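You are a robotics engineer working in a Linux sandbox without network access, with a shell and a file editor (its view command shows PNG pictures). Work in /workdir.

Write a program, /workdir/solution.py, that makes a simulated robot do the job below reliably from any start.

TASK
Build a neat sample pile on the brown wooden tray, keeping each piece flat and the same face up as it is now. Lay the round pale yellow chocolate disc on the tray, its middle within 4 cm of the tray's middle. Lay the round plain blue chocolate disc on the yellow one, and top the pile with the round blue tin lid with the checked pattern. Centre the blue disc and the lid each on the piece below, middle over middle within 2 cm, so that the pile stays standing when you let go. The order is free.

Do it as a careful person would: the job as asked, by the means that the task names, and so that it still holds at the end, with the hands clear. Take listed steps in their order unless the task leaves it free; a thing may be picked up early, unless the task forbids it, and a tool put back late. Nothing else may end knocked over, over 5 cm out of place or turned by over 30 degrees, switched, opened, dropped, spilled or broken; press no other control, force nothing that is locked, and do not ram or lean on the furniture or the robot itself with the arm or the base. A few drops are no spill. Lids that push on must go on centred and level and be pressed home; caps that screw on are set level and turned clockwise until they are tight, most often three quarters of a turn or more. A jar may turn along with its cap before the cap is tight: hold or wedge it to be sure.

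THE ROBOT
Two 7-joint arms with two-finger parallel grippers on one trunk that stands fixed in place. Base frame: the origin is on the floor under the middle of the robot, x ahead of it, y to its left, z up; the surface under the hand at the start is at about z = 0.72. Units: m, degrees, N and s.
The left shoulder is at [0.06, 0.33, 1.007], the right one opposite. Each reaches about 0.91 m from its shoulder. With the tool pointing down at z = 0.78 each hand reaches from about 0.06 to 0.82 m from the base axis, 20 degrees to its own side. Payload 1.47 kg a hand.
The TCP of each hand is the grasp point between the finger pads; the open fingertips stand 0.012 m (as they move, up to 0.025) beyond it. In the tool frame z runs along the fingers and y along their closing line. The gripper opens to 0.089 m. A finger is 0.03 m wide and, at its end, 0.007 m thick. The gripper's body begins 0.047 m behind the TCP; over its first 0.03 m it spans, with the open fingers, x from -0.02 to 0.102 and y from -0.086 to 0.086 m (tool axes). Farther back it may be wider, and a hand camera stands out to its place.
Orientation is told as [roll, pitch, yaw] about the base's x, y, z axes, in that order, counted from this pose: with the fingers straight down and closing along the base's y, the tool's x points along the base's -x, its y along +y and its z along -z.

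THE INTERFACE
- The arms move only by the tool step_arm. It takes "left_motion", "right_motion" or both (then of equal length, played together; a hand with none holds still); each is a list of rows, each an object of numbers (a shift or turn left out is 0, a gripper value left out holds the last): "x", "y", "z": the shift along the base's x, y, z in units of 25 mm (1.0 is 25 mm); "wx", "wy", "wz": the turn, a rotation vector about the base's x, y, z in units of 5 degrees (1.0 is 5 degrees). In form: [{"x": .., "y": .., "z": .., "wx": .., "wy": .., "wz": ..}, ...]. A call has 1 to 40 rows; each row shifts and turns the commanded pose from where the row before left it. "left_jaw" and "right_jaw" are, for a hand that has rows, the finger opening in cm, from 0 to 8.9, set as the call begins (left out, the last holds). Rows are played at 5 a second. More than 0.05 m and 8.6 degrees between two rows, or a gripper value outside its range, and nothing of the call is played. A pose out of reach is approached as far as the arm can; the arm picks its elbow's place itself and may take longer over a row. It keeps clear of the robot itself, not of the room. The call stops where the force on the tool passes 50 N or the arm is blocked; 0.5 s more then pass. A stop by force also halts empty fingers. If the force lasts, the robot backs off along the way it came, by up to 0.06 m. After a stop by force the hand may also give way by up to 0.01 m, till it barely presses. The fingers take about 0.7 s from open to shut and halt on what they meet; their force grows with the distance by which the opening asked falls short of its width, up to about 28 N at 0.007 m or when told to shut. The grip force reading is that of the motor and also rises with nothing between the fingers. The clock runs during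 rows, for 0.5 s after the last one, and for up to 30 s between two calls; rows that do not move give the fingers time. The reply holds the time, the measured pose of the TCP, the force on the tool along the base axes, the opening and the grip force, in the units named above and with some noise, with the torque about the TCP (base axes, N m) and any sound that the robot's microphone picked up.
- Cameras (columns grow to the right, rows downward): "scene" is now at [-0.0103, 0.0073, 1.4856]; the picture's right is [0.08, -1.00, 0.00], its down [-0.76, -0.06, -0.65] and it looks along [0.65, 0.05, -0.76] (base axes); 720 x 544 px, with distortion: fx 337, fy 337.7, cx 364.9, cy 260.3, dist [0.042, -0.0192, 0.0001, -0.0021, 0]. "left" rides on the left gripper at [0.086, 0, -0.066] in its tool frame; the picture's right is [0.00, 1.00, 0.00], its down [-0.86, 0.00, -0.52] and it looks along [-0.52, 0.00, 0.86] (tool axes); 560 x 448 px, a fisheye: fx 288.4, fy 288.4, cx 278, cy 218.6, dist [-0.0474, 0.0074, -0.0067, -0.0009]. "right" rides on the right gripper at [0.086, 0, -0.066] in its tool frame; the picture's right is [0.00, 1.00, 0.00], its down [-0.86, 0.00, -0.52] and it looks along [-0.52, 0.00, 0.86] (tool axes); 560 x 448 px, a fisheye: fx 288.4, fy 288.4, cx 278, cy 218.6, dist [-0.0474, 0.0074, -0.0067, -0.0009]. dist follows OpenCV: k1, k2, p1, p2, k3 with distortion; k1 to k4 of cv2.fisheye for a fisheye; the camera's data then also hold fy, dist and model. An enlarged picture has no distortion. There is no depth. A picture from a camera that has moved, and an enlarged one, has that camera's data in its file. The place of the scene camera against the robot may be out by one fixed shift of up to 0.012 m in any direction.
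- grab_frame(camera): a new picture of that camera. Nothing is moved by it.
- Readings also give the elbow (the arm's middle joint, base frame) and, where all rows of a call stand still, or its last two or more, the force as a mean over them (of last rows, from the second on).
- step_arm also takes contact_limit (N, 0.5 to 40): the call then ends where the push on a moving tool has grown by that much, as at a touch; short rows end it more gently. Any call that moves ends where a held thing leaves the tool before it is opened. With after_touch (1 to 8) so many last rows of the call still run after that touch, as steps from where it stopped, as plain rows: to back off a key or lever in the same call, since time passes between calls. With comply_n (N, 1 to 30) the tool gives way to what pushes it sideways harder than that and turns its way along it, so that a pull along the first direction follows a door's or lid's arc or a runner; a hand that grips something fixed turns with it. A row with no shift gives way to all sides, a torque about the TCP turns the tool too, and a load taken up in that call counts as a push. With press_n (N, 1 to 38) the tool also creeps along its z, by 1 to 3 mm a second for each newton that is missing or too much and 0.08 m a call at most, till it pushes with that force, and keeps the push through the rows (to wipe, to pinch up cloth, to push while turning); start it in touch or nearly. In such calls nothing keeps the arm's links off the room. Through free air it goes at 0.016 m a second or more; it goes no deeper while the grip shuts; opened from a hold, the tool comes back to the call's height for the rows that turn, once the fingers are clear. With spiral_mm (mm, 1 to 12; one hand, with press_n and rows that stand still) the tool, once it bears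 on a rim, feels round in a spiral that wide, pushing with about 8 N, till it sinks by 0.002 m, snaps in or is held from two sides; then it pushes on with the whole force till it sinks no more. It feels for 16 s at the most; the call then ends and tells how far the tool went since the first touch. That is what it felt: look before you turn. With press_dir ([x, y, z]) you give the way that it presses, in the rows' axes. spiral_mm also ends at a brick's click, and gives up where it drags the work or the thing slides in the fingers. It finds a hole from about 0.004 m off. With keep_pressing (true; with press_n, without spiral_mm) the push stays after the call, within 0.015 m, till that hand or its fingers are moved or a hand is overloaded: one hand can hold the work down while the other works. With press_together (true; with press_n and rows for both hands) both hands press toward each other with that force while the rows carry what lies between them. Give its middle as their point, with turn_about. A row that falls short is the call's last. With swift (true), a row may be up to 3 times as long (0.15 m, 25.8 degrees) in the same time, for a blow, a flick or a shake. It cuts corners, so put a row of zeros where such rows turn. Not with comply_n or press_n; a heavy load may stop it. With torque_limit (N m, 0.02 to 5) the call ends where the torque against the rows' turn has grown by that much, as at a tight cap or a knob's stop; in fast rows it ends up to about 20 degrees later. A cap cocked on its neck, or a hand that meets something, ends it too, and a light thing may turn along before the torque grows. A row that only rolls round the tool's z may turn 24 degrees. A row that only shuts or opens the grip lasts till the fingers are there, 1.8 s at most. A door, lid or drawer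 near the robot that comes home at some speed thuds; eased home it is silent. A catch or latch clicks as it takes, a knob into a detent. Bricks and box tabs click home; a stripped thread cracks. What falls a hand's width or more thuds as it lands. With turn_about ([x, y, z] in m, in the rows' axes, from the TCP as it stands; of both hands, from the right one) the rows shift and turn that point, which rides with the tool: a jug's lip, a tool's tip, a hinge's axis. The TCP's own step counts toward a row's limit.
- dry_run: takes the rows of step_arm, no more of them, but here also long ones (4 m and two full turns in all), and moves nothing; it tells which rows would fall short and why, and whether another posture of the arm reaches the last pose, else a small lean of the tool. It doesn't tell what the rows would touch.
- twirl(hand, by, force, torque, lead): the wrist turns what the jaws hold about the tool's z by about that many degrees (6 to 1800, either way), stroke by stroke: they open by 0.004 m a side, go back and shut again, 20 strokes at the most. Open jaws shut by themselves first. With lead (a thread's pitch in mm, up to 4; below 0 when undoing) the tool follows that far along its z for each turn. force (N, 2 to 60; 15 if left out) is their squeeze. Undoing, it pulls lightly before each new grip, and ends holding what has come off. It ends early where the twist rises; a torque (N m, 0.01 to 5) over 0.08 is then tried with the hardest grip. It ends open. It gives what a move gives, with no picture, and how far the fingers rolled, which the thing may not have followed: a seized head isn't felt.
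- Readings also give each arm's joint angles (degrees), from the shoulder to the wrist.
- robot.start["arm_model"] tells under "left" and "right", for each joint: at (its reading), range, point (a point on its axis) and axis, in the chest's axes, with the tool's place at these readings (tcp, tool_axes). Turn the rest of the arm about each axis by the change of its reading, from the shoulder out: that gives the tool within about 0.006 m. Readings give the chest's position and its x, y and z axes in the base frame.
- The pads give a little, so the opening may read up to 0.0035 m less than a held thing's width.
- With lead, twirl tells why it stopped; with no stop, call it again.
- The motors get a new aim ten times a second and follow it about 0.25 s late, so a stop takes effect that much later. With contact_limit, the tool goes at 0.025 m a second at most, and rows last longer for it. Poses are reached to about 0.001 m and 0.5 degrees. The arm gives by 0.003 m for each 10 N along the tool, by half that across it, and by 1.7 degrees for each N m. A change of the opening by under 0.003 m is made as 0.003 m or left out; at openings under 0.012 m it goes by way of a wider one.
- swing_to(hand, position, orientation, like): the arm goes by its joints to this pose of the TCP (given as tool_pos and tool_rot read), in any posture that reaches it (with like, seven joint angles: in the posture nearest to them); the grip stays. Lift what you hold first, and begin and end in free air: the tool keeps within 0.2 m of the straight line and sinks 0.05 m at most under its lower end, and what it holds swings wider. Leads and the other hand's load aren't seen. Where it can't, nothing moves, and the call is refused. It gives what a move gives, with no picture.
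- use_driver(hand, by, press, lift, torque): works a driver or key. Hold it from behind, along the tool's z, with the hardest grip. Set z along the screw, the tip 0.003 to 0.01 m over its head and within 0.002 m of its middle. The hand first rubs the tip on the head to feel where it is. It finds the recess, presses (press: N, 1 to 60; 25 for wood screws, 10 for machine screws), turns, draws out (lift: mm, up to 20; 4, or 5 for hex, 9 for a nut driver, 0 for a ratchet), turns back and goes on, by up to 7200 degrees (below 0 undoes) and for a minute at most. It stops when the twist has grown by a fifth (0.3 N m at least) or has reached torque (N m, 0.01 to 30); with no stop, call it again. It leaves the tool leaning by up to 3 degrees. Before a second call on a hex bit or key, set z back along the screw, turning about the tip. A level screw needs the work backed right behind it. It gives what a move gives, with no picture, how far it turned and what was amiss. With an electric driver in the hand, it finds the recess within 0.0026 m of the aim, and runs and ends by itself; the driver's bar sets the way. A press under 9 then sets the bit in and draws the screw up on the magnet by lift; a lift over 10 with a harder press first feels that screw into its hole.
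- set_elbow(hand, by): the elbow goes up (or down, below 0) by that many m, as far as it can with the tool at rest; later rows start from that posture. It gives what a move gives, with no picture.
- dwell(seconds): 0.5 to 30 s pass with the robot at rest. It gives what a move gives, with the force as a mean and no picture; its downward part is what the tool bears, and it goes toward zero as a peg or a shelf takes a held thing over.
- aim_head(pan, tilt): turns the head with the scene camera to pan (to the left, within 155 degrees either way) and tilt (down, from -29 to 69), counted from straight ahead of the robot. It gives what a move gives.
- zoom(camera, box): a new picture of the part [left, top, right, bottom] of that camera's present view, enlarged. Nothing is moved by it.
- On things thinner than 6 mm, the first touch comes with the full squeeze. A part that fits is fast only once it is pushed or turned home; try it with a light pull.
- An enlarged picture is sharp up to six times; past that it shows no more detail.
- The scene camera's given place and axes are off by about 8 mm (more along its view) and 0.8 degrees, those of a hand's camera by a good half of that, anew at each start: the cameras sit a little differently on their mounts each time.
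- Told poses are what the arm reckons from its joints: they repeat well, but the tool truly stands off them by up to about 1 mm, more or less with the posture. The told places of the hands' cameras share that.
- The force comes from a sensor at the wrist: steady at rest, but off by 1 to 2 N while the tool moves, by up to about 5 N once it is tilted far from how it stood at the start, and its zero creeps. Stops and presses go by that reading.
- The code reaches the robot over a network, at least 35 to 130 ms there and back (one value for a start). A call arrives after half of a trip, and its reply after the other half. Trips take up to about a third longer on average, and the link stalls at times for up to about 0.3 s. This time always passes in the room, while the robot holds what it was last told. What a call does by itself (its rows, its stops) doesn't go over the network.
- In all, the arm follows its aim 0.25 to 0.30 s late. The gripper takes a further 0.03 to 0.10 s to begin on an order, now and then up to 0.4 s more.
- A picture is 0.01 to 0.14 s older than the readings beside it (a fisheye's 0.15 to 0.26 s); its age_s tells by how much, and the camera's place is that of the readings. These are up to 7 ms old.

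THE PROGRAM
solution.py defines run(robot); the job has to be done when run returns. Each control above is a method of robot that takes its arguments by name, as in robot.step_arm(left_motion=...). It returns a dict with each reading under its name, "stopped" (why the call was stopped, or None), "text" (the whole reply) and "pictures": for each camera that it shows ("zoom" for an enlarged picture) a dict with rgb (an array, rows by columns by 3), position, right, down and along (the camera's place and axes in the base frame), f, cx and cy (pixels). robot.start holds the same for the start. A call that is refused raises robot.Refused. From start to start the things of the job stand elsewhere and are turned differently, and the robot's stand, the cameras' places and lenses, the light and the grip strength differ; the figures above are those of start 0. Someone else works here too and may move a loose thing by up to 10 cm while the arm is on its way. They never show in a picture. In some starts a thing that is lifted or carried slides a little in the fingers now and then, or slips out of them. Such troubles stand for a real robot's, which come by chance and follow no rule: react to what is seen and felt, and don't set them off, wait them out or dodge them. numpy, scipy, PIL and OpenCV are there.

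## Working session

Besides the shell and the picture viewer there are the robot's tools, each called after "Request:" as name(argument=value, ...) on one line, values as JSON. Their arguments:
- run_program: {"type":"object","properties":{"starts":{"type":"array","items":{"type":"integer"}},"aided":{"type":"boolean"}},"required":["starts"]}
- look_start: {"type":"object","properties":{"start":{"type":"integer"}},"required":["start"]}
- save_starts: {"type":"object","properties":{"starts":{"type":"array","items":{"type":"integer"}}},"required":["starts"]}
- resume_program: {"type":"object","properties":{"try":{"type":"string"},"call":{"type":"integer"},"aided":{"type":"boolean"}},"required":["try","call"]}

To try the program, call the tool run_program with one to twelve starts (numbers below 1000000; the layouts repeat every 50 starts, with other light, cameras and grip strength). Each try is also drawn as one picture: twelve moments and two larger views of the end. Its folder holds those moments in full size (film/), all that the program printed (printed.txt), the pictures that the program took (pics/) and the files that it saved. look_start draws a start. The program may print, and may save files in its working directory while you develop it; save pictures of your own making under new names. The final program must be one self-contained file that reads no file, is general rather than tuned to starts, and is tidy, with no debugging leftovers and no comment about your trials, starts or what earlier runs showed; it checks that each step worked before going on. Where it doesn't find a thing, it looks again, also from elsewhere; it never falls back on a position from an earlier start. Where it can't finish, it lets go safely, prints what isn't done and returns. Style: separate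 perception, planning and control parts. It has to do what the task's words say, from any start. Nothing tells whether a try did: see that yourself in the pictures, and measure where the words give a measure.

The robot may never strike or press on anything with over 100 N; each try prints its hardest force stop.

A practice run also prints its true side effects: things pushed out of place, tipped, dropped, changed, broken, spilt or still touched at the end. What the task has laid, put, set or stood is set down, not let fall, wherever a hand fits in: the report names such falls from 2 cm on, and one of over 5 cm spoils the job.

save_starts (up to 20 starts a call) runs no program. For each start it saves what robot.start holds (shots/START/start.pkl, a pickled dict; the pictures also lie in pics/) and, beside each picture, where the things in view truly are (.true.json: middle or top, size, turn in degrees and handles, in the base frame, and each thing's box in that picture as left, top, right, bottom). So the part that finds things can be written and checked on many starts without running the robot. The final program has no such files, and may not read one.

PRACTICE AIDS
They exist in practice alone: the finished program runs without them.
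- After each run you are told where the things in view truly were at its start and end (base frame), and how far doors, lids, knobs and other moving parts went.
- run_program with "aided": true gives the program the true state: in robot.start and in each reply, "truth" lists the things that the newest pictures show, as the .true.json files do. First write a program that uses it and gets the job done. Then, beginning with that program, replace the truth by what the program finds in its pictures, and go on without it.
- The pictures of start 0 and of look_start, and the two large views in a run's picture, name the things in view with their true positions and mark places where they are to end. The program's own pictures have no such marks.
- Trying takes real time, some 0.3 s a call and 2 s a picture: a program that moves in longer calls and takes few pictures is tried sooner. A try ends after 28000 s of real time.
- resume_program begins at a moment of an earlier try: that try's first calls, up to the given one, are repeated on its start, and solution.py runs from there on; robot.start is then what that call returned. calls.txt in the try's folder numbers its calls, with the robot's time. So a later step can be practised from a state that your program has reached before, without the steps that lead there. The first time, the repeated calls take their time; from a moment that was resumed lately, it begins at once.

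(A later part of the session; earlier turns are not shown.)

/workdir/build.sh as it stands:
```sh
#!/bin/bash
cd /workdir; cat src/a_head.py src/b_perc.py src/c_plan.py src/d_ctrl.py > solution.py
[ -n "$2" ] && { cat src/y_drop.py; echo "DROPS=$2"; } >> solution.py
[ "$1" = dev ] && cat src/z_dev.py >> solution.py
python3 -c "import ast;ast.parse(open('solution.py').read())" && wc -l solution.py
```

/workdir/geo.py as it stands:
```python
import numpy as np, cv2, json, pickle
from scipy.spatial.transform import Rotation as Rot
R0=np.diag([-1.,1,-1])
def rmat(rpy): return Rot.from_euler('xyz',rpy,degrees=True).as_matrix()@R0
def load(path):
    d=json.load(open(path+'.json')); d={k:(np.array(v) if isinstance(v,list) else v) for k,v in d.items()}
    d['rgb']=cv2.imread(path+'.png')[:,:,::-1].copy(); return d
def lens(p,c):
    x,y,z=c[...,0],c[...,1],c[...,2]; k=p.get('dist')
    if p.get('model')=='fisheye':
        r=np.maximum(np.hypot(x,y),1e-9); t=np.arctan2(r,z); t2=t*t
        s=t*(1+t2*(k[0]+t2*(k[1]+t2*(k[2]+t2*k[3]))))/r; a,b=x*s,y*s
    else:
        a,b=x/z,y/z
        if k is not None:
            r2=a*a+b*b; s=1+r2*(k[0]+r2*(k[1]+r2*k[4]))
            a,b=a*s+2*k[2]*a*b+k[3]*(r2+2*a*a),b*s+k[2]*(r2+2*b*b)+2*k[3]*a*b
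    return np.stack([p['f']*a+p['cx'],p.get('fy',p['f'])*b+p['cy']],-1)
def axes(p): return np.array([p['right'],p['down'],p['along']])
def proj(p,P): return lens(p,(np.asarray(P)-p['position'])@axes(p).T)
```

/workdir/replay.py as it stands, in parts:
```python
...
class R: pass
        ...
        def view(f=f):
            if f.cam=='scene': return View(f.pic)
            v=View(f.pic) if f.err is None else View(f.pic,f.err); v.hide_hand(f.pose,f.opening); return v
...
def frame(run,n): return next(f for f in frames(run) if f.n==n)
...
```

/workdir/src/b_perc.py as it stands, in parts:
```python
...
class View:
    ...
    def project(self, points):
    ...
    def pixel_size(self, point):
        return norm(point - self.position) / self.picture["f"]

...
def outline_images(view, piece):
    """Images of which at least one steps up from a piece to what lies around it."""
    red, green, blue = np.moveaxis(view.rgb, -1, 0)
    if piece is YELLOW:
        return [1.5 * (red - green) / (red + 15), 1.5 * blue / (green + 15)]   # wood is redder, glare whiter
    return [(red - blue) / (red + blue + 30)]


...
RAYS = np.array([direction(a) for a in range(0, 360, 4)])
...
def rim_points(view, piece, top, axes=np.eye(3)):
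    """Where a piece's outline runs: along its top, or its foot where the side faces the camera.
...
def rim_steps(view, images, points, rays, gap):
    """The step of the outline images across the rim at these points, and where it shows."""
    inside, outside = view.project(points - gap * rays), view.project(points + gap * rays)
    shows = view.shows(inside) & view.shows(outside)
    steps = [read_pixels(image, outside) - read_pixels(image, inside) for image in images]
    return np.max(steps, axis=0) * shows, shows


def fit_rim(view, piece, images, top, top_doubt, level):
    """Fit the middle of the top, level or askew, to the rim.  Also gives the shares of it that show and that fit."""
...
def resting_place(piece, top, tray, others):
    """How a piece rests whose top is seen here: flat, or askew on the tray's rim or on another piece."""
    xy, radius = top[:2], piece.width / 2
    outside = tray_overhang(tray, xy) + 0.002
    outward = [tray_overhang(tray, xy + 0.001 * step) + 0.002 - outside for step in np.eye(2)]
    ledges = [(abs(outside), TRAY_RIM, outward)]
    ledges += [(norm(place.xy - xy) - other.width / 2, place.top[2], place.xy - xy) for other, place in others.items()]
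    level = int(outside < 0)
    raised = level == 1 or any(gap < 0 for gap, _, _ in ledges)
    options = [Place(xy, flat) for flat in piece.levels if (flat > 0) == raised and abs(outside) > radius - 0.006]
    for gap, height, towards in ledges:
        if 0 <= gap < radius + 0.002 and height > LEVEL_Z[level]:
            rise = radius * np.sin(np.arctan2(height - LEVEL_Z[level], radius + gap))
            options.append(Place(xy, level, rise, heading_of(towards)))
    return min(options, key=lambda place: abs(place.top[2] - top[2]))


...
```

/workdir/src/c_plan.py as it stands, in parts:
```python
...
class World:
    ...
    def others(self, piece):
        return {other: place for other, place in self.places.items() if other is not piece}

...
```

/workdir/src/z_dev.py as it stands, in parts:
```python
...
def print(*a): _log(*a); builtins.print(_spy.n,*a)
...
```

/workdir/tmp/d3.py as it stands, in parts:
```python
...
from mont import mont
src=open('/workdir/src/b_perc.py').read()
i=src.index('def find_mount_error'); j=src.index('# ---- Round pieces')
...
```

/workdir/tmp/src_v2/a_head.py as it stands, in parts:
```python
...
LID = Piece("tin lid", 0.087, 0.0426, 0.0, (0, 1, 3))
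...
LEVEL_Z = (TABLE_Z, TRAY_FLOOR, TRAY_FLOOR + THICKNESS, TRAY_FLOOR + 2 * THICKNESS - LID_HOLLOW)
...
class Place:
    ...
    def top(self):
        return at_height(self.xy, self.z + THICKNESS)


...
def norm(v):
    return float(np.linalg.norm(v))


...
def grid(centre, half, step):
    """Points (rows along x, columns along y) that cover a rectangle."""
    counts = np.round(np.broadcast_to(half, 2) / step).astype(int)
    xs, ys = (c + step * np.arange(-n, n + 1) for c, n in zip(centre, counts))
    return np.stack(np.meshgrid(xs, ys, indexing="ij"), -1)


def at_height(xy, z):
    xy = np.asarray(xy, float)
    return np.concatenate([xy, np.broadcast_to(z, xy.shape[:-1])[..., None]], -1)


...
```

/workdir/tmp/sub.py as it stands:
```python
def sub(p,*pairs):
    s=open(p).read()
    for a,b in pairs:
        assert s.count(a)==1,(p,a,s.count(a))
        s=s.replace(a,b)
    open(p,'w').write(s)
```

```bash
cd /workdir && cat src/d_ctrl.py
```

```text
# =============================================================================
# Control
# =============================================================================

FAST, CARRYING, GENTLE, FEELING = 0.04, 0.018, 0.005, 0.001   # shift in one row
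TOOL_AT_ZERO = np.diag([-1.0, 1.0, -1.0])
ROW_KEYS = ("x", "y", "z", "wx", "wy", "wz")
REST = dict.fromkeys(ROW_KEYS, 0.0)


class Hand:
    """One arm with its gripper and camera."""

    def __init__(self, robot, side):
        self.robot, self.side = robot, side
        self.readings = robot.start
        self.mount_error = None
        self.load = None   # the piece between the fingers

    @property
    def pose(self):
        turn = Rotation.from_euler("xyz", self.readings[f"{self.side}_tool_rot"], degrees=True)
        return Pose(np.array(self.readings[f"{self.side}_tool_pos"], float), turn.as_matrix() @ TOOL_AT_ZERO)

    @property
    def opening(self):
        return self.readings[f"{self.side}_opening"]

    @property
    def tip_z(self):
        return self.pose.point(lowest_corner(self.opening))[2]

    @property
    def twisted(self):
        """Whether the arm has drifted into a posture that brings the elbow down when it reaches out."""
        joints = self.readings[f"{self.side}_joint angles"]
        return abs(joints[2]) > 90 or joints[1] < -40

    def play(self, rows, **options):
        """Play rows; gives the reason of a stop, or None."""
        for first in range(0, len(rows), 40):
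            self.readings = self.robot.step_arm(**{f"{self.side}_motion": rows[first:first + 40]}, **options)
            if self.readings["stopped"]:
                return self.readings["stopped"]
        return None

    def rows_through(self, poses, pace, ease=True):
        """Rows from the present pose through these, starting and ending slowly."""
        steps, last = [], self.pose
        for pose in poses:
            turn = Rotation.from_matrix(pose.axes @ last.axes.T).as_rotvec(degrees=True)
            step = np.r_[(pose.position - last.position) / 0.025, turn / 5]
            count = int(np.ceil(max(norm(pose.position - last.position) / pace, norm(turn) / min(7, 250 * pace + 1), 1)))
            steps += [step / count] * count
            last = pose
        if ease:
            steps = [0.4 * steps[0], 0.6 * steps[0]] + steps[1:]
            steps = steps[:-1] + [0.6 * steps[-1], 0.3 * steps[-1], 0.1 * steps[-1], np.zeros(6)]
        return [dict(zip(ROW_KEYS, map(float, step))) for step in steps]

    def move(self, poses, pace, within=0.01):
        """Go through poses in free air, and check the arrival and the load."""
        stopped = self.play(self.rows_through(poses, pace))
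        self.check_load()
        if stopped:
            raise Setback(f"the {self.side} hand was stopped: {stopped}")
        if norm(self.pose.position - poses[-1].position) > within:
            raise Setback(f"the {self.side} hand fell short of its aim")

    def shift(self, by, pace, within=0.01):
        self.move([self.pose.shifted(by)], pace, within)

    def feel_down(self, pose):
        """Sink towards a pose; True if something was touched on the way."""
        return bool(self.play(self.rows_through([pose], FEELING, ease=False), contact_limit=2.5))

    def set_jaw(self, opening):
        self.play([REST] * 4, **{f"{self.side}_jaw": round(100 * opening, 1)})

    def holds(self, piece):
        return piece.width - 0.0065 < self.opening < piece.width + 0.002

    def grip(self, piece):
        self.set_jaw(piece.width - 0.011)
        self.load = piece if self.holds(piece) else None
        return self.load is not None

    def release(self):
        self.load = None
        self.set_jaw(OPEN)

    def check_load(self):
        if self.load is not None and self.readings["stopped"]:
            self.play([REST] * 3)
        if self.load is not None and not self.holds(self.load):
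            piece, self.load = self.load, None
            raise Setback(f"the {piece.name} slipped out of the {self.side} hand")

    def travel(self, pose):
        """Take the empty hand to a pose: directly if that is near, else up and over."""
        near = norm(pose.position[:2] - self.pose.position[:2]) < 0.16 and self.pose.position[2] < RING_Z - 0.05
        if near and not self.twisted:
            return self.move([pose], FAST / 2, within=0.05)
        start, end = (bearing(self.side, p.position)[0] for p in (self.pose, pose))
        arc = [ring_pose(self.side, heading) for heading in np.linspace(start, end, 2 + int(abs(end - start) / 14))]
        rise = self.pose.shifted(max(0.0, TABLE_Z + 0.14 - self.tip_z) * UP)
        above = pose.shifted(max(0.0, TABLE_Z + 0.16 - pose.position[2]) * UP)
        self.move([rise] + arc, FAST, within=0.08)
        if self.twisted:
            self.swing_to_ring(end)
        if norm(pose.position - self.pose.position) > 0.005 or norm(pose.axes - self.pose.axes) > 0.05:
            self.move([above, pose], FAST, within=0.05)

    def swing_to_ring(self, heading):
        """Go to the ring by the joints, into the posture that leaves each of them the most room."""
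        pose = ring_pose(self.side, heading)
        angles = Rotation.from_matrix(pose.axes @ TOOL_AT_ZERO).as_euler("xyz", degrees=True)
        posture = [-OUTWARD[self.side] * float(heading), -15.0, 0.0, 125.0, 0.0, 60.0, 0.0]
        self.readings = self.robot.swing_to(hand=self.side, position=pose.position.tolist(),
                                            orientation=angles.tolist(), like=posture)

    def park(self):
        """Wait on the hand's own side, out of the pictures and of the other hand's way."""
        heading = OUTWARD[self.side] * PARK_HEADING
        if self.pose.axes[:2, 0] @ direction(bearing(self.side, self.pose.position)[0])[:2] < 0:
            self.shift(max(0.0, RING_Z + 0.03 - self.pose.position[2]) * UP, FAST, within=0.05)
            self.swing_to_ring(heading)
        elif norm(self.pose.position - ring_pose(self.side, heading).position) > 0.02:
            self.travel(ring_pose(self.side, heading))

    def picture(self):
        return self.robot.grab_frame(camera=self.side)["pictures"][self.side]

    def calibrate(self):
        """Once: show the open fingers to the hand's camera against the bright table."""
        if self.mount_error is not None:
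            return
        best, best_fit = np.zeros(6), 0.6
        for inward in (30, 15, 42, 0):
            self.travel(calibration_pose(self.side, inward))
            error, fit = find_mount_error(self.picture(), self.pose)
            if fit > best_fit:
                best, best_fit = error, fit
            if fit >= 0.85:
                break
        self.mount_error = best

    def look(self):
        view = View(self.picture(), self.mount_error)
        view.hide_hand(self.pose, self.opening)
        return view


class Job:
    """Looks, plans one move, makes it, checks it, and so on until the pile stands."""

    def __init__(self, robot):
        self.robot = robot
        self.hands = {side: Hand(robot, side) for side in SHOULDERS}
        self.world = World()

    def hand(self, side):
        """One hand to work with, its camera calibrated; the other is taken out of its way."""
        for other in self.hands.values():
            if other.side != side:
                other.park()
        self.hands[side].calibrate()
        return self.hands[side]

    # ---- Looking ------------------------------------------------------------

    def overviews(self):
        """Views of the whole table: from the head at several angles, then from the hands."""
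        for pan, tilt in ((0, 52), (-22, 55), (22, 55)):
            self.robot.aim_head(pan=pan, tilt=tilt)
            yield View(self.robot.grab_frame(camera="scene")["pictures"]["scene"])
        for side in self.hands:
            hand = self.hand(side)
            for inward in (0, 30):
                hand.travel(lookout_pose(side, inward))
                yield hand.look()

    def survey(self):
        """Find everything anew.  A piece that lay under another and doesn't show is taken to lie there still."""
        for hand in self.hands.values():
            hand.park()
        world, tray, seen, sought, first_view = self.world, None, {}, PILE, None
        for view in self.overviews():
            first_view = first_view or view
            tray = tray or find_tray(view, WORK_CENTRE, WORK_HALF)
            for piece in sought:
                top = find_top(view, piece, WORK_CENTRE, WORK_HALF, [TABLE_Z + THICKNESS], 0.0003)
                if top is not None:
                    seen[piece] = Place(top[:2])
            on_tray = [p for p in seen if tray and tray_overhang(tray, seen[p].xy) < 0.03]
            covered = [p for p in world.places if p not in seen and on_tray and world.places[p].level > 0]
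            sought = [p for p in PILE if p not in seen or world.doubts(p, seen[p])]
            if tray and set(sought) <= set(covered):
                break
        missing = ["tray"] * (tray is None) + [p.name for p in PILE if p not in seen and p not in covered]
        if missing:
            raise Setback("not found: " + ", ".join(missing))

        world.floorplan, world.surroundings = map_table(first_view, tray, seen.values()), {}
        world.places = {p: seen.get(p) or world.places[p] for p in PILE}
        self.inspect_tray(tray.xy)

    def inspect_tray(self, near):
        """Measure the tray, and the pieces that show on it, with a hand's camera."""
        world = self.world
        side = min(SHOULDERS, key=lambda s: bearing(s, near)[1])
        hand, heading = self.hand(side), bearing(side, near)[0]
        for lean, distance in ((30, 0.27), (40, 0.33), (20, 0.24)):
            hand.travel(look_pose(at_height(near, TRAY_FLOOR), heading, lean, distance))
            view = hand.look()
            tray = find_tray(view, near, 0.13)
            if tray is not None and tray.doubt < 0.012:
                break
        else:
            raise Setback("the tray does not show from close by")
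        before, world.tray = world.tray, tray
        for piece in PILE:
            if not world.sight(view, piece, tray.xy, 0.18) and before is not None and world.places[piece].level > 0:
                world.places[piece] = carried_along(world.places[piece], before, tray)

    def look_at(self, hand, piece, heading, lean, distance):
        """Measure a piece and its surroundings from above.  False if it doesn't show."""
        world, place = self.world, self.world.places[piece]
        hand.travel(roomy_look_pose(hand.side, place.top, heading, lean, distance))
        view = hand.look()
        if not world.sight(view, piece, place.xy, 0.16):
            return False
        world.surroundings[piece] = map_surroundings(view, piece, world.places[piece], world.tray, world.others(piece))
        return True

    def locate(self, hand, piece, lean):
        """Find a piece from close by, or else from higher up."""
        xy = self.world.places[piece].xy
        if not any(self.look_at(hand, piece, bearing(hand.side, xy)[0], lean, distance) for distance in (0.19, 0.28)):
            self.world.mirages.append((piece, xy))
            raise Setback(f"the {piece.name} is not where it was seen")

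    # ---- Taking a piece -----------------------------------------------------

    def take(self, hand, move):
        """Grip a piece and lift it.  Gives where its underside's middle is in the tool, or None."""
        piece, planned = move.piece, self.world.places[move.piece]
        if not self.look_at(hand, piece, move.heading, move.lean, 0.155):
            return None
        if norm(self.world.places[piece].top - planned.top) > 0.008 + planned.rise:
            return None
        gripped = self.straddle(hand, piece, move.heading, move.lean) and hand.grip(piece)
        place = self.world.places[piece]
        if not gripped:
            self.world.failed_grips.append((place.xy, move.heading))
            hand.release()
            hand.shift(0.03 * UP, CARRYING)
            return None
        self.world.surroundings.pop(piece)
        held = hand.pose.in_tool(at_height(place.xy, hand.tip_z - TIP_GAP)) * [1, 0, 1]
        hand.shift((hover_z(place) - place.z) * UP, GENTLE)
        return held

    def straddle(self, hand, piece, heading, lean):
        """Bring the fingers down on both sides of a piece, ready to shut.  False if they land on something."""
        place = self.world.places[piece]
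        opening = approach_opening(piece)
        grip = grip_pose(piece, place, heading, lean)
        rise = grip.point(lowest_corner(opening))[2] - place.z   # of the open tips, in the grip pose
        floor = grip.shifted(-rise * UP - run_up(piece, lean) * direction(heading))
        hand.move([floor.shifted(0.03 * UP), floor.shifted(0.015 * UP)], 2 * GENTLE)
        if opening < OPEN:
            hand.set_jaw(opening)
        touched = hand.feel_down(floor.shifted(-0.004 * UP))
        surface = hand.tip_z if touched else place.z + 0.001
        if surface > place.z + (0.006 if place.rise else 0.004):
            return False
        lift = (surface - place.z) * UP
        hand.move([floor.shifted(lift + rise * UP), grip.shifted(lift)], 0.003)

        for _ in range(3):
            top = find_top(hand.look(), piece, place.xy, 0.04, [place.top[2]], 0.0003, least_shown=0.3)
            if top is None:
                return place.rise > 0   # an askew piece shows badly from so close; the grip will tell
            place.xy = top[:2]
            off = grip_pose(piece, place, heading, lean).shifted(lift).position - hand.pose.position
            ahead, aside = off @ direction(heading), off @ direction(heading + 90)
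            if abs(aside) > 0.007:
                return False
            if abs(ahead) < 0.0015 + 0.004 * (lean == 0) and abs(off[2]) < 0.0008:
                return True
            hand.shift(ahead * direction(heading) + off[2] * UP, 0.002)
        return abs(ahead) < 0.004

    # ---- Setting it down ----------------------------------------------------

    def carry(self, hand, held, lean, heading, xy, end_heading, z):
        """Carry the piece, level, to a point."""
        start = hand.pose.point(held)
        route = plan_route(self.world, hand.side, hand.load, start[:2], xy)
        turns = np.linspace(heading - bearing(hand.side, start)[0], end_heading - bearing(hand.side, xy)[0], len(route))
        heights = np.linspace(start[2], z, len(route))
        poses = []
        for point, turn, height in list(zip(route, turns, heights))[1:]:
            axes = attitude(bearing(hand.side, point)[0] + turn, lean)
            poses.append(Pose(at_height(point, height) - axes @ held, axes))
        hand.move(poses, CARRYING)

    def measure_held(self, hand, view, piece, held):
        """Where the piece now sits in the fingers; its picture is then left out of the view."""
        middle = hand.pose.point(held)
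        top = find_top(view, piece, middle[:2], 0.02, [middle[2] + THICKNESS], 0.001, least_shown=0.3)
        if top is not None:
            held = hand.pose.in_tool(top - THICKNESS * UP) * [1, 0, 1]
        outline = hand.pose.point(held) + (piece.width / 2 + 0.001) * RAYS
        view.hide(np.r_[outline, outline + THICKNESS * UP])
        return held

    def sight_goal(self, view, piece):
        """Update the tray or the piece below from a view.  False if it doesn't show."""
        world = self.world
        if piece is YELLOW:
            tray = find_tray(view, world.tray.xy, 0.12, known=world.tray)
            if tray is not None and norm(tray.xy - world.tray.xy) > 0.008 + tray.doubt / 2:
                world.tray = tray
            return tray is not None
        below = PILE[PILE.index(piece) - 1]
        before = world.places[below]
        if not world.sight(view, below, before.xy, 0.14, least_shown=0.4):
            return False
        if norm(world.places[below].top - before.top) > 0.008:
            raise Setback(f"the {below.name} has moved")
        return True

    def line_up(self, hand, piece, lean, heading, held, goal):
        """Carry a piece to just short of the pile and see where exactly it has to go."""
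        for short in (0.085, 0.065, 0.11, 0.085):
            towards = bearing(hand.side, goal.xy)[0]
            self.carry(hand, held, lean, heading, goal.xy - short * direction(towards)[:2], towards, hover_z(goal))
            heading, view = towards, hand.look()
            held = self.measure_held(hand, view, piece, held)
            if self.sight_goal(view, piece):
                before, goal = goal, self.world.goal(piece)
                if not np.isfinite(strain(hand.side, piece, goal, lean)):
                    raise Setback(f"the pile is out of the {hand.side} hand's reach")
                if norm(goal.xy - before.xy) < 0.012:
                    return heading, held, goal
        raise Setback(f"the goal of the {piece.name} does not show")

    def deliver(self, hand, move, held):
        """Carry a held piece to its goal and set it down; if it meets something too early, aim once more."""
        piece, heading, goal = move.piece, move.heading, move.goal
        for last_try in (False, False, True):
            if move.onto_pile:
                heading, held, goal = self.line_up(hand, piece, move.lean, heading, held, goal)
            towards = bearing(hand.side, goal.xy)[0]
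            self.carry(hand, held, move.lean, heading, goal.xy, towards, hover_z(goal))
            heading, view = towards, hand.look()
            held = self.measure_held(hand, view, piece, held)
            if move.onto_pile and self.sight_goal(view, piece) and norm(self.world.goal(piece).xy - goal.xy) > 0.02:
                goal = self.world.goal(piece)
                continue
            if self.lower(hand, piece, held, goal) < 0.004 or last_try or not move.onto_pile:
                return self.leave(hand, piece, goal)
            hand.shift((hover_z(goal) - hand.pose.point(held)[2]) * UP, GENTLE)
        raise Setback(f"the goal of the {piece.name} does not stay in place")

    def lower(self, hand, piece, held, goal):
        """Lower the piece until it rests.  Gives how much higher that is than it should be."""
        resting = hand.pose.shifted(at_height(goal.xy, goal.z) - hand.pose.point(held))
        hand.shift((resting.position - hand.pose.position) * [1, 1, 0], GENTLE)
        touched = hand.feel_down(resting.shifted(-0.007 * UP))
        hand.check_load()
        if not touched:
            hand.shift(0.025 * UP, GENTLE)
            raise Setback(f"the {piece.name} found nothing to rest on")
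        return hand.pose.position[2] - resting.position[2]

    def leave(self, hand, piece, place):
        """Let go of a resting piece and lift the hand off it."""
        hand.release()
        self.world.places[piece] = place
        hand.shift(0.012 * UP, 0.003)
        hand.shift(0.02 * UP, CARRYING)

    def put_away(self, hand):
        """After a setback: set down what a hand still holds on bare table, and lift the hand clear."""
        piece = hand.load
        if piece is not None:
            axes = hand.pose.axes
            heading, lean = heading_of(axes[:, 0]), np.degrees(np.arcsin(axes[2, 0]))
            upright = grip_pose(piece, Place(np.zeros(2)), heading, lean)
            held = upright.in_tool([0, 0, TABLE_Z])
            here = hand.pose.point(held)
            hand.shift(max(0.0, CARRY_Z - here[2]) * UP, GENTLE)
            spots = [(norm(spot.xy - here[:2]) + 5 * lack + strain(hand.side, piece, spot, lean), spot)
                     for spot, lack in self.world.bare_spots(piece)]
            cost, spot = min(spots, key=lambda s: s[0], default=(np.inf, None))
            if np.isfinite(cost):
                self.carry(hand, held, lean, heading, spot.xy, bearing(hand.side, spot.xy)[0], max(CARRY_Z, here[2]))
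                self.lower(hand, piece, held, spot)
                self.leave(hand, piece, spot)

    def let_go(self, hand):
        """Open a hand without letting anything fall, and lift it clear."""
        if hand.load is not None:
            hand.feel_down(hand.pose.shifted((TABLE_Z - 0.005 - hand.tip_z) * UP))
        if hand.load is not None or hand.opening < OPEN - 0.001:
            hand.release()
        if hand.tip_z < TABLE_Z + 0.06:
            hand.play(hand.rows_through([hand.pose.shifted(0.05 * UP)], GENTLE))

    # ---- The job ------------------------------------------------------------

    def make_move(self, move):
        """Look closely at the piece; if the plan then still holds for this hand, move it and see where it is."""
        hand, piece = self.hand(move.side), move.piece
        self.locate(hand, piece, move.lean)
        move = plan_move(self.world)
        if move is None or move.piece is not piece or move.side != hand.side:
            return
        held = self.take(hand, move)
        if held is not None:
            self.deliver(hand, move, held)
            self.locate(hand, piece, move.lean)
            if move.onto_pile:
                self.inspect_tray(self.world.tray.xy)

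    def recover(self):
        for hand in self.hands.values():
            try:
                self.put_away(hand)
            except (Setback, self.robot.Refused) as setback:
                print("setback:", setback)
            self.let_go(hand)

    def run(self):
        surveyed, setbacks = False, 0
        for _ in range(40):
            try:
                if not surveyed:
                    self.survey()
                    surveyed = True
                move = plan_move(self.world)
                if move is None:
                    break
                self.make_move(move)
            except (Setback, self.robot.Refused) as setback:
                print("setback:", setback)
                self.recover()
                surveyed, setbacks = False, setbacks + 1
                if setbacks == 10:
                    break
        for hand in self.hands.values():
            try:
                hand.park()
            except (Setback, self.robot.Refused) as setback:
                print("setback:", setback)
        undone = self.world.undone() if surveyed else PILE
        print("not done: " + ", ".join(p.name for p in undone) if undone else "the pile stands on the tray")


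def carried_along(place, before, after):
    """Where a place on the tray has gone with the tray."""
    if norm(after.xy - before.xy) < 0.008:
        return place
    turn = np.radians((after.yaw - before.yaw + 90) % 180 - 90)
    spin = np.array([[np.cos(turn), -np.sin(turn)], [np.sin(turn), np.cos(turn)]])
    return Place(after.xy + spin @ (place.xy - before.xy), place.level)


def run(robot):
    Job(robot).run()
```

```bash
cd /workdir && ls -d runs/* 2>/dev/null | tail -20; ls; cat show.sh; cat ev.py; cat src/z_dev.py; cat src/y_drop.py
```

```text
runs/009_start11
runs/009_start13
runs/009_start14
runs/009_start15
runs/009_start16
runs/009_start18
runs/009_start19
runs/009_start8
runs/014_start11
runs/014_start20
runs/014_start21
runs/014_start22
runs/014_start23
runs/014_start24
runs/014_start25
runs/014_start26
runs/014_start27
runs/014_start28
runs/014_start29
runs/014_start8
bench.py
build.sh
ev.py
fing.py
geo.py
mont.py
pics
replay.py
runs
shots
show.sh
solution.py
src
start0
stats.py
stats2.py
summ.py
t_dbg.py
t_perc.py
t_plan.py
tmp
#!/bin/bash
# compact log: show.sh RUN [from] [to]
sed -e 's/stopped in row \([0-9]*\) (.* hand): the force on the tool changed.*/TOUCH/' -e "s/np.float64//g; s/array//g; s/'//g; s/, / /g; s/ None)/)/g; s/(wal [^)]*) *//" -e 's/F\[[^]]*\] //' runs/$1/trace.txt | awk -v a=${2:-0} -v b=${3:-9999} '{if($1+0>0)n=$1+0; if(n>=a&&n<=b)print}' | cut -c1-${4:-170}
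import sys,glob,re,numpy as np
errs={}
for d in sorted(sum([glob.glob(f'/workdir/runs/{a}') for a in sys.argv[1:]],[])):
    try: L=open(d+'/trace.txt').read().split('\n')
    except: continue
    print('==',d.split('/')[-1]); n=0; tr=[]; prev=None; step=''; lastplan=None; held=False; out=[]
    for l in L:
        m=re.match(r'(\d+) ',l)
        if m: n=int(m[1])
        if m and ' t' in l[:8]:
            step=re.search(r'\[(.*?)\]',l)[1]; op=float(re.search(r'op ([\d.]+)',l)[1]); f=float(re.search(r'op [\d.]+ ([\d.]+)',l)[1]); held=f>10
            if 'out of reach' in l: out.append(f'{n} OUTREACH[{step}]')
            if 'stopped' in l and 'feel_down' not in step: out.append(f'{n} STOP[{step}] '+l.split('hand):')[-1][:30])
            if 'swing_to_ring' in step and n>4: out.append(f'{n} unwind')
        if ' PIC ' in l:
            cam=l.split()[2]
            tr=[(a,np.array(eval(b)),c) for a,b,c in re.findall(r"\('(\w+)', (\[.*?\]), (\w+)\)",l)]
            for a,b,c in tr:
                if c not in('None','0','1','2') and (cam=='scene' or 'carry' in step): out.append(f'{n} tilt {a}={c}')
            if cam=='scene' and n>8: out.append(f'{n} scene')
        if l.startswith('setback'): out.append(f'{n} '+l)
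        if 'plan_move' in l:
            p=l.split('plan_move ')[1]; k=p.split('->')[0]+p[-2:]
            if k!=lastplan: out.append(f'{n} '+re.sub(r' disc|tin |eft|ight','',k)); lastplan=k
        if 'ASKEW' in l and l!=prev: out.append(f'{n} '+l.split('ASKEW ')[1]); prev=l
        if m and 'release set_jaw' in l and 'take' in l: out.append(f'{n} FAILEDGRIP')
        if 'find_mount_error None' in l: out.append(f'{n} NOMOUNT')
        if 'find_top' in l and cam!='scene':
            name=l.split()[1]; v=np.array(l[l.index('[')+1:l.index(']')].split(),float)
            c=[b+[0,0,0.005] for a,b,_ in tr if a==('tin' if name=='tin' else 'cho')]
            if c:
                e=min((v-b for b in c),key=lambda e:np.linalg.norm(e*[1,1,.5]))
                errs.setdefault((name,'held' if held and step and np.linalg.norm(e)<.02 and v[2]>0.757 else 'lying'),[]).append(e*1000)
                if (np.linalg.norm(e[:2])>0.004 or abs(e[2])>0.006) and 'inspect' not in step: out.append(f'{n} ERR {name} {np.round(e*1000,1)} [{step}]')
        if 'find_tray' in l and cam!='scene' and 'None' not in l:
            v=np.array(l[l.index('[')+1:l.index(']')].split(),float); c=[b for a,b,_ in tr if a=='wal']
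            if c and np.linalg.norm(v-c[0][:2])>0.006: out.append(f'{n} TRAYERR {np.round((v-c[0][:2])*1000)} {l.split()[-1]}')
        if 'find_tray None' in l: out.append(f'{n} notray')
    print('  ',' | '.join(out))
for k,v in sorted(errs.items())*0: v=np.array(v); print(k,len(v),'median',np.median(v,0).round(1),'p90',np.percentile(abs(v),90,axis=0).round(1))


# ---- development wrapper ----
import pickle, time, traceback, builtins
_run = run
_T=[]
def _log(*a): _T.append(' '.join(map(str,a)))
def print(*a): _log(*a); builtins.print(_spy.n,*a)
class _Spy:
    def __init__(s, r): s.r=r; s.start=r.start; s.Refused=r.Refused; s.n=0; s.last=r.start; s.tr=None; s.log=[]
    def __getattr__(s, name):
        f=getattr(s.r,name)
        def g(**k):
            s.n+=1; L=f(**k)
            if 't' in L: s.last=L
            if name in('step_arm','swing_to'):
                h=k.get('hand') or ('left' if 'left_motion' in k else 'right')
                st=' '.join(x.name for x in traceback.extract_stack()[-5:-1] if x.name not in('play','move','shift','run','_run','<genexpr>'))
                _log(f"{s.n} t{L['t']} {h[0]} [{st}] {L[h+'_tool_pos']} {L[h+'_tool_rot']} F{L[h+'_contact_force']} op {L[h+'_opening']} {L[h+'_finger_force']} j{[int(v) for v in L[h+'_joint angles']]}", (L['stopped'] or '')[:110], *[l[:160] for l in L['text'].split('\n') if not l.startswith(('t:','left_','right_','chest','head','stopped')) and 'joints allow' not in l and l.strip()])
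            if name=='grab_frame':
                s.tr=L.get('truth')
                tr=[(t['name'][:3],t.get('centre',t.get('top')),t.get('tilt')) for t in s.tr or [] if t['name'][:3] in('cho','tin') or t['name'][:3]=='wal' and 'top' in t]
                _log(s.n,'PIC',k['camera'],*tr)
                s.log.append((s.n,k['camera'],{a:b for a,b in s.last.items() if a not in('pictures','text','arm_model','truth')},s.tr))
            return L
        return g
def _wrap(name,fmt):
    f=globals()[name]
    def g(*a,**k):
        r=f(*a,**k); t=fmt(a,r)
        if t is not None: _log('   ',name,t)
        return r
    globals()[name]=g
np.set_printoptions(suppress=True,precision=4,linewidth=200)
_wrap('find_top',lambda a,r:None if r is None else f'{a[1].name} {r}')
_wrap('resting_place',lambda a,r:f'ASKEW {a[0].name} L{r.level} rise {r.rise:.4f} up {r.uphill:.0f}' if r.rise else None)
_wrap('find_tray',lambda a,r:r and f'{r.xy} {r.yaw} d{r.doubt:.3f}' or 'None')
_wrap('find_mount_error',lambda a,r:f'{"None" if r[1]<0.85 else ""} {r[0]} {r[1]:.2f}')
_wrap('plan_move',lambda a,m:m and f'{m.piece.name} {m.side} lean {m.lean} turn {m.heading-bearing(m.side,a[0].places[m.piece].xy)[0]:.0f} -> {m.goal.xy} L{m.goal.level}')
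def run(robot):
    global _spy
    _spy=_Spy(robot)
    try: _run(_spy)
    finally: pickle.dump(_spy.log,open('log.pkl','wb')); open('trace.txt','w').write('\n'.join(_T)+'\n')


# ---- practice only: forced drops ----
_line_up=Job.line_up
def _drop(self,hand,piece,lean,heading,held,goal):
    todo=DROPS.get(piece.name[0])
    if not todo: return _line_up(self,hand,piece,lean,heading,held,goal)
    kind,d=todo.pop(0); towards=bearing(hand.side,goal.xy)[0]
    if kind=='rim':
        pts=goal.xy-np.arange(0,0.25,0.001)[:,None]*direction(towards)[:2]
        xy=pts[np.argmin(np.abs(tray_overhang(self.world.tray,pts)-d))]
    else: xy=goal.xy-d*direction(towards)[:2]
    self.carry(hand,held,lean,heading,xy,bearing(hand.side,xy)[0],hover_z(goal)-0.006)
    hand.release(); raise Setback(f'FORCED DROP {piece.name} {kind} {d}')
Job.line_up=_drop
```

```bash
cd /workdir && ./show.sh 014_start28 88 104 190; echo; ./show.sh 014_start29 106 118 190
```

```text
88 PIC right (cho [0.78 -0.011 0.734] 0) (cho [0.781 -0.011 0.745] 0) (tin [0.781 -0.011 0.768] 0)
    find_top tin lid [ 0.7813 -0.0107  0.7718]
89 t231.7 r [lower] [0.7867 -0.0083 0.782] [-0.2 25.0 -156.3] op 0.086 25.7 j[38 69 -28 53 38 39 -16] 
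90 t237.0 r [deliver lower feel_down] [0.7875 -0.0078 0.763] [-0.2 25.0 -156.3] op 0.086 25.1 j[37 71 -28 52 38 37 -16] TOUCH
91 t238.3 r [deliver lower check_load] [0.7877 -0.0081 0.763] [-0.2 25.0 -156.3] op 0.086 25.5 j[37 71 -28 52 38 37 -16] 
92 t239.8 r [leave release set_jaw] [0.7877 -0.0081 0.7631] [-0.2 25.0 -156.3] op 0.0889 0.0 j[37 71 -28 52 38 37 -16] 
93 t242.2 r [leave] [0.7874 -0.0085 0.7743] [-0.2 25.0 -156.3] op 0.0889 0.0 j[38 69 -28 53 37 38 -15] 
94 t244.1 r [leave] [0.7873 -0.0081 0.7947] [-0.2 25.0 -156.3] op 0.0889 0.0 j[38 67 -28 54 36 39 -15] 
95 t246.4 r [look_at travel] [0.7363 -0.0311 0.8463] [-0.2 25.1 -156.3] op 0.0889 0.0 j[45 49 -29 79 36 34 -20] 
96 PIC right (cho [0.78 -0.011 0.734] 0) (cho [0.781 -0.011 0.745] 0) (tin [0.782 -0.011 0.748] 0)
    find_top tin lid [ 0.7817 -0.0116  0.745 ]
97 t249.0 r [inspect_tray travel] [0.7324 -0.0328 0.8991] [0.3 29.6 -155.6] op 0.0889 0.0 j[47 42 -30 84 35 30 -21] 
98 PIC right (cho [0.78 -0.011 0.734] 0) (cho [0.781 -0.011 0.745] 0) (tin [0.782 -0.011 0.748] 0)
    find_tray [ 0.778 -0.012] 158.0 d0.002
    find_top tin lid [ 0.7818 -0.0112  0.7432]
    plan_move tin lid left lean 30 turn 0 -> [ 0.7815 -0.0106] L3
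99 t257.4 r [park travel] [0.3176 -0.6984 1.0499] [-0.1 10.3 124.6] op 0.0889 0.0 j[23 -37 -60 118 -37 74 29] 
100 t262.9 l [look_at travel] [0.4661 0.1372 1.0492] [-0.2 10.1 154.9] op 0.0884 0.1 j[-7 -16 29 120 9 63 -6] 
101 t266.5 l [look_at travel] [0.7379 0.0094 0.8288] [0.0 30.0 154.4] op 0.0884 0.1 j[10 48 17 82 -28 22 17] 
102 PIC left (cho [0.78 -0.011 0.734] 0) (cho [0.781 -0.011 0.745] 0) (tin [0.782 -0.011 0.748] 0)
    find_top tin lid [ 0.7835 -0.0102  0.754 ]
103 t274.4 l [park travel] [0.3192 0.6983 1.0503] [0.0 9.7 -125.0] op 0.0884 0.1 j[-46 -13 -7 119 -2 63 1] 
the pile stands on the tray

106 t228.2 l [lower] [0.5594 0.1205 0.7723] [0.0 0.1 157.0] op 0.0717 24.2 j[-7 34 32 110 -26 42 17] 
107 t234.2 l [deliver lower feel_down] [0.5597 0.1205 0.7474] [0.0 0.1 157.0] op 0.0717 25.0 j[-7 37 31 110 -29 40 19] TOUCH
108 t235.4 l [deliver lower check_load] [0.5598 0.1204 0.7475] [0.0 0.1 157.0] op 0.0717 24.8 j[-7 37 31 110 -29 40 19] 
109 t237.3 l [leave release set_jaw] [0.5598 0.1204 0.7475] [0.0 0.1 157.0] op 0.0888 0.1 j[-7 37 31 110 -29 40 19] 
110 t239.7 l [leave] [0.5594 0.1209 0.7597] [0.0 0.2 157.0] op 0.0888 0.0 j[-7 36 32 110 -28 41 19] 
111 t241.5 l [leave] [0.5594 0.1203 0.7794] [0.0 0.2 157.0] op 0.0888 0.0 j[-8 33 34 110 -26 43 17] 
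112 t243.7 l [look_at travel] [0.529 0.1337 0.8464] [0.0 0.2 157.0] op 0.0888 0.0 j[-15 20 40 117 -17 47 12] 
113 PIC left (cho [0.775 0.142 0.734] 0) (cho [0.56 0.12 0.725] 0) (tin [0.389 0.064 0.725] 0)
    find_top blue disc [0.5596 0.1217 0.7291]
    plan_move yellow disc left lean 10 turn -20 -> [0.47 0.27] L0
114 t247.3 l [look_at travel] [0.495 0.2158 1.0502] [0.1 9.8 165.3] op 0.0888 0.2 j[-26 -17 35 119 12 64 -9] 
115 t250.7 l [look_at travel] [0.7225 0.157 0.8483] [0.0 9.8 165.3] op 0.0888 0.2 j[-7 46 31 78 -28 52 14] 
116 PIC left (cho [0.775 0.142 0.734] 0) (cho [0.56 0.12 0.725] 0) (tin [0.389 0.064 0.725] 0)
    find_top yellow disc [0.774  0.1431 0.7396]
    plan_move blue disc left lean 10 turn 0 -> [0.774  0.1431] L2
    plan_move blue disc left lean 10 turn 0 -> [0.774  0.1431] L2
117 t254.8 l [look_at travel] [0.4747 0.1569 1.0501] [-0.1 10.1 157.9] op 0.0888 0.0 j[-24 -19 41 120 14 64 -11] 
118 t257.5 l [look_at travel] [0.5106 0.1421 0.8391] [0.0 9.7 157.0] op 0.0888 0.0 j[-21 12 44 132 -16 30 11] 
```

```bash
cd /workdir && cat replay.py; cat bench.py; ls runs/014_start28 runs/014_start28/pics | head -70
```

```text
import glob,pickle,os,numpy as np,cv2
from geo import load
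exec(''.join(open(f'/workdir/src/{n}.py').read() for n in('a_head','b_perc','c_plan','d_ctrl')))
np.set_printoptions(suppress=True,precision=4,linewidth=200)
class R: pass
def frames(run):
    d=glob.glob(f'/workdir/runs/{run}')[0]
    log=pickle.load(open(d+'/log.pkl','rb')); pics=sorted(p[:-4] for p in glob.glob(d+'/pics/*.png') if '/000_' not in p)
    assert len(log)==len(pics),(len(log),len(pics))
    err={}
    for (n,cam,rd,tr),p in zip(log,pics):
        f=R(); f.n,f.cam,f.truth,f.path=n,cam,tr or [],p; f.pic=load(p)
        if cam!='scene':
            r=R(); r.start=rd; h=Hand(r,cam); f.pose,f.opening=h.pose,h.opening
            if err.get(cam) is None and h.opening>0.088: e_,q_=find_mount_error(f.pic,h.pose); err[cam]=e_ if q_>=0.74 else None
            f.err=err.get(cam)
        def view(f=f):
            if f.cam=='scene': return View(f.pic)
            v=View(f.pic) if f.err is None else View(f.pic,f.err); v.hide_hand(f.pose,f.opening); return v
        f.view=view
        yield f
def frame(run,n): return next(f for f in frames(run) if f.n==n)
def true_tray(f):
    for t in f.truth:
        if t['name'].startswith('wal') and 'top' in t: return Tray(np.array(t['top'][:2]),t['yaw']+90)
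import sys,replay
from replay import *
from multiprocessing import Pool
def cases(run):
    out=[]
    for f in frames(run):
        if f.cam=='scene': continue
        cho=[t for t in f.truth if t['name'].startswith('cho')]; tin=[t for t in f.truth if t['name'].startswith('tin')]
        if len(cho)!=2 or not tin: continue
        P={YELLOW:cho[0],BLUE:cho[1],LID:tin[0]}; C={p:np.array(t['centre']) for p,t in P.items()}
        v=None; tcp=f.pose.position
        heldp=[p for p in PILE if norm(C[p][:2]-tcp[:2])<0.02 and abs(f.opening-p.width+0.0015)<0.0018 and abs(C[p][2]-tcp[2]+0.019)<0.012 and C[p][2]>0.746]
        for p in PILE:
            c=C[p]; top=c+[0,0,0.005]
            if any(o is not p and C[o][2]>c[2] and norm(C[o][:2]-c[:2])<0.05 for o in PILE): continue
            if norm(c-tcp)>0.26: continue
            v=f.view()
            def held_rim(p):
                ax=f.pose.axes; hd,ln=np.degrees([np.arctan2(ax[1,0],ax[0,0]),np.arcsin(ax[2,0])])
                held=grip_pose(p,Place(np.zeros(2)),hd,ln).in_tool([0,0,TABLE_Z])
                job=Job.__new__(Job); h=R(); h.pose=f.pose
                return f.pose.point(job.measure_held(h,v,p,held)),f.pose.point(held)
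            if p in heldp:
                r,nom=held_rim(p); kind='held'; r=None if np.allclose(r,nom) else r+[0,0,0.01]
                if r is not None: r=r+(f.pose.axes[:,1]*(f.pose.in_tool(c)[1]))
            else:
                if heldp: held_rim(heldp[0])
                shown=v.read(v.clear,top+0.037*RAYS)[1].mean()
                lvl=int(np.argmin([abs(z+0.005-c[2]) for z in LEVEL_Z]))
                if norm(c[:2]-tcp[:2])<0.015 and tcp[2]-c[2]<0.03: kind='straddle'; r=find_top(v,p,c[:2]+0.002,0.04,[top[2]],0.0003,0.3)
                elif shown<0.55: continue
                else: kind='below' if heldp else 'look'; r=find_top(v,p,c[:2]+0.02,0.16,[LEVEL_Z[l]+0.01 for l in p.levels],0.0013,0.4 if heldp else 0.5)
            out.append((run,f.n,p.name,kind,None if r is None else (r-top)*1000,P[p].get('tilt',0),norm(top-v.position)))
    return out
if __name__=='__main__':
    runs=[os.path.basename(d) for a in sys.argv[1:] for d in sorted(glob.glob('/workdir/runs/'+a))]
    res=sum(Pool(2).map(cases,runs),[]); G={}
    for run,n,name,kind,e,tilt,d in res:
        if e is None or norm(e[:2])>3 or abs(e[2])>4.5: print(run,n,name,kind,None if e is None else e.round(1),'tilt',tilt,'d%.2f'%d)
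        if e is not None and norm(e)<15: G.setdefault((name,kind+('-tilt' if tilt>4 else '')),[]).append(e)
    for k,v in sorted(G.items()): v=np.array(v); print(k,len(v),'med',np.median(v,0).round(1),'p90',np.percentile(abs(v),90,axis=0).round(1))
runs/014_start28:
calls.txt
film
film.png
log.pkl
pics
printed.txt
solution.py
trace.txt

runs/014_start28/pics:
000_left.json
000_left.png
000_right.json
000_right.png
000_scene.json
000_scene.png
008_scene.json
008_scene.png
012_right.json
012_right.png
016_right.json
016_right.png
022_left.json
022_left.png
026_left.json
026_left.png
029_left.json
029_left.png
036_left.json
036_left.png
041_left.json
041_left.png
043_left.json
043_left.png
054_left.json
054_left.png
060_right.json
060_right.png
066_left.json
066_left.png
068_left.json
068_left.png
074_left.json
074_left.png
079_left.json
079_left.png
082_left.json
082_left.png
091_left.json
091_left.png
096_right.json
096_right.png
100_right.json
100_right.png
102_right.json
102_right.png
107_right.json
107_right.png
112_right.json
112_right.png
114_right.json
114_right.png
123_right.json
123_right.png
125_right.json
125_right.png
130_left.json
130_left.png
```

```bash
cd /workdir && cat > tmp/d9.py <<'E'
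import sys; sys.path.insert(0,'/workdir')
from replay import *
import replay
for n in (96,98):
    f=frame('014_start28',n); v=f.view(); print(f.path)
    c=np.array([t['centre'] for t in f.truth if t['name'].startswith('tin')][0])
    images=outline_images(v,LID)
    for z in (0.73,0.739,0.753):
        guesses=at_height(grid(c[:2],0.021,0.003).reshape(-1,2),z)
        gap=max(0.0025,1.2*v.pixel_size(c))
        steps=rim_steps(v,images,rim_points(v,LID,guesses)[0],RAYS,gap)[0]
        s=np.clip(steps,0,0.3).mean(1); g=guesses[s.argmax()]
        print(z,s.max().round(4),g,fit_rim(v,LID,images,g,0.0013,True),fit_rim(v,LID,images,g,0.02,True))
    px=v.project(c); im=f.pic['rgb'][int(px[1])-90:int(px[1])+90,int(px[0])-90:int(px[0])+90]
    im=cv2.resize(im,None,fx=4,fy=4,interpolation=cv2.INTER_CUBIC)
    for p in v.project(rim_points(v,LID,c+[0,0,0.005])[0]):
        cv2.circle(im,(int((p[0]-int(px[0])+90+.5)*4),int((p[1]-int(px[1])+90+.5)*4)),1,(255,0,0),-1)
    cv2.imwrite(f'/workdir/tmp/l{n}.png',im[...,::-1])
cv2.imwrite('/workdir/tmp/m.png',np.hstack([cv2.imread(f'/workdir/tmp/l{n}.png') for n in (96,98)]))
E
python3 tmp/d9.py
```

```text
/workdir/runs/014_start28/pics/123_right
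0.73 0.1136 [ 0.779 -0.014  0.73 ] (array([ 0.7784, -0.0113,  0.7339]), np.float64(1.0), np.float64(0.5777777777777777)) (array([ 0.7814, -0.0114,  0.7452]), np.float64(1.0), np.float64(0.9111111111111111))
0.739 0.1553 [ 0.782 -0.011  0.739] (array([ 0.7817, -0.0115,  0.7449]), np.float64(1.0), np.float64(0.9)) (array([ 0.7817, -0.0115,  0.7462]), np.float64(1.0), np.float64(0.9666666666666667))
0.753 0.1749 [ 0.782 -0.011  0.753] (array([ 0.7826, -0.0099,  0.7527]), np.float64(1.0), np.float64(0.8333333333333334)) (array([ 0.7825, -0.0099,  0.7524]), np.float64(1.0), np.float64(0.8555555555555555))
/workdir/runs/014_start28/pics/125_right
0.73 0.1176 [ 0.785 -0.011  0.73 ] (array([ 0.7821, -0.0113,  0.7404]), np.float64(1.0), np.float64(0.9444444444444444)) (array([ 0.7821, -0.0113,  0.7437]), np.float64(1.0), np.float64(0.9777777777777777))
0.739 0.155 [ 0.782 -0.011  0.739] (array([ 0.7818, -0.0111,  0.7433]), np.float64(1.0), np.float64(0.9666666666666667)) (array([ 0.7817, -0.011 ,  0.7447]), np.float64(1.0), np.float64(0.9666666666666667))
0.753 0.153 [ 0.782 -0.011  0.753] (array([ 0.7819, -0.0104,  0.7492]), np.float64(1.0), np.float64(0.8777777777777778)) (array([ 0.7816, -0.011 ,  0.7448]), np.float64(1.0), np.float64(0.9111111111111111))
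```

View /workdir/tmp/m.png

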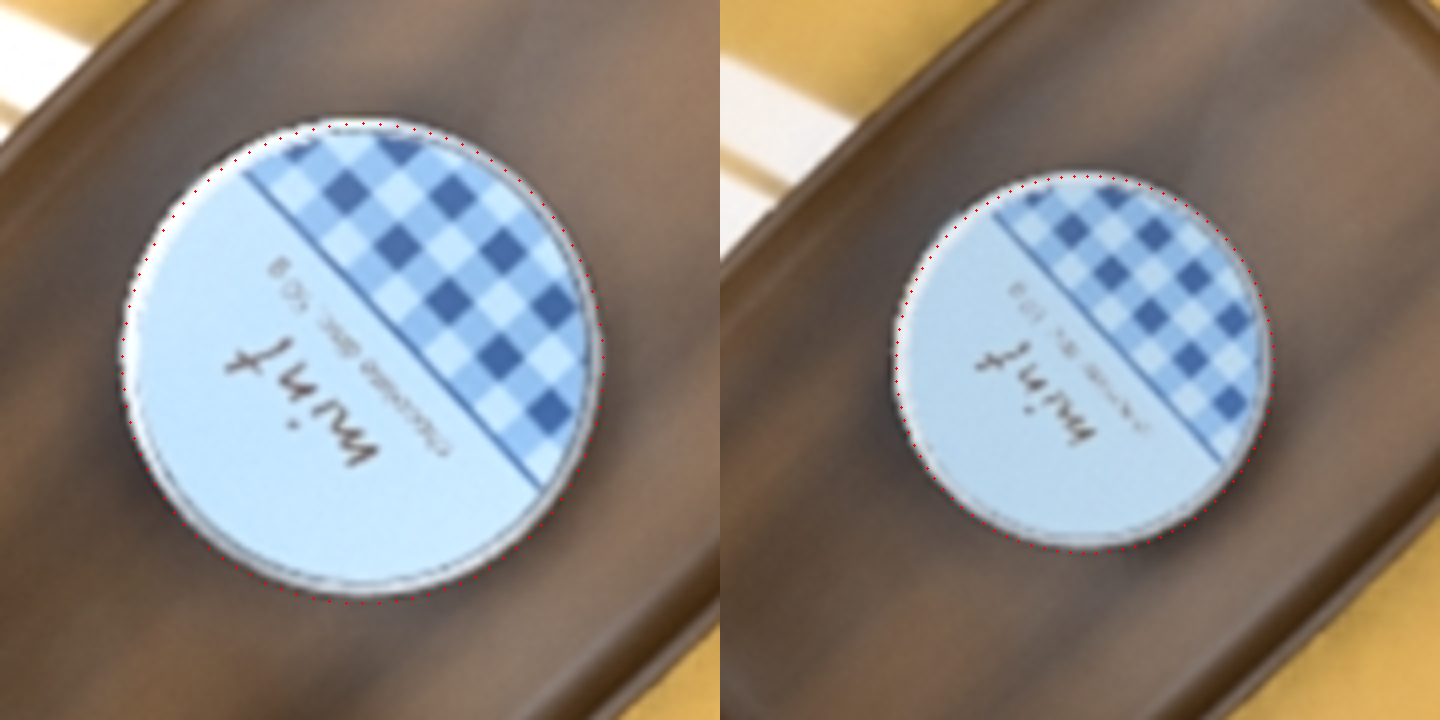

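```bash
cd /workdir && cp -r src tmp/src_v3 && cat tmp/sub.py && python3 - <<'E'
import sys; sys.path.insert(0,'tmp')
from sub import sub
sub('src/b_perc.py',
("""    xy, radius = top[:2], piece.width / 2
    outside =""","""    xy, radius = top[:2], piece.width / 2
    for below, place in others.items():
        if place.level == below.levels[-1] == piece.levels[-1] - 1 and not place.rise and norm(place.xy - xy) < 0.02:
            return Place(xy, piece.levels[-1])
    outside ="""),
("and height > LEVEL_Z[level]:","and height > LEVEL_Z[level] + 0.003:"))
E
grep -n "def resting_place" -A 20 src/b_perc.py
```

```text
def sub(p,*pairs):
    s=open(p).read()
    for a,b in pairs:
        assert s.count(a)==1,(p,a,s.count(a))
        s=s.replace(a,b)
    open(p,'w').write(s)
307:def resting_place(piece, top, tray, others):
308-    """How a piece rests whose top is seen here: flat, or askew on the tray's rim or on another piece."""
309-    xy, radius = top[:2], piece.width / 2
310-    for below, place in others.items():
311-        if place.level == below.levels[-1] == piece.levels[-1] - 1 and not place.rise and norm(place.xy - xy) < 0.02:
312-            return Place(xy, piece.levels[-1])
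313-    outside = tray_overhang(tray, xy) + 0.002
314-    outward = [tray_overhang(tray, xy + 0.001 * step) + 0.002 - outside for step in np.eye(2)]
315-    ledges = [(abs(outside), TRAY_RIM, outward)]
316-    ledges += [(norm(place.xy - xy) - other.width / 2, place.top[2], place.xy - xy) for other, place in others.items()]
317-    level = int(outside < 0)
318-    raised = level == 1 or any(gap < 0 for gap, _, _ in ledges)
319-    options = [Place(xy, flat) for flat in piece.levels if (flat > 0) == raised and abs(outside) > radius - 0.006]
320-    for gap, height, towards in ledges:
321-        if 0 <= gap < radius + 0.002 and height > LEVEL_Z[level] + 0.003:
322-            rise = radius * np.sin(np.arctan2(height - LEVEL_Z[level], radius + gap))
323-            options.append(Place(xy, level, rise, heading_of(towards)))
324-    return min(options, key=lambda place: abs(place.top[2] - top[2]))
325-
326-
327-def find_piece(view, piece, near, half, tray, others, least_shown=0.5):
```

```bash
cd /workdir && ./build.sh dev
```

```text
1350 solution.py
```

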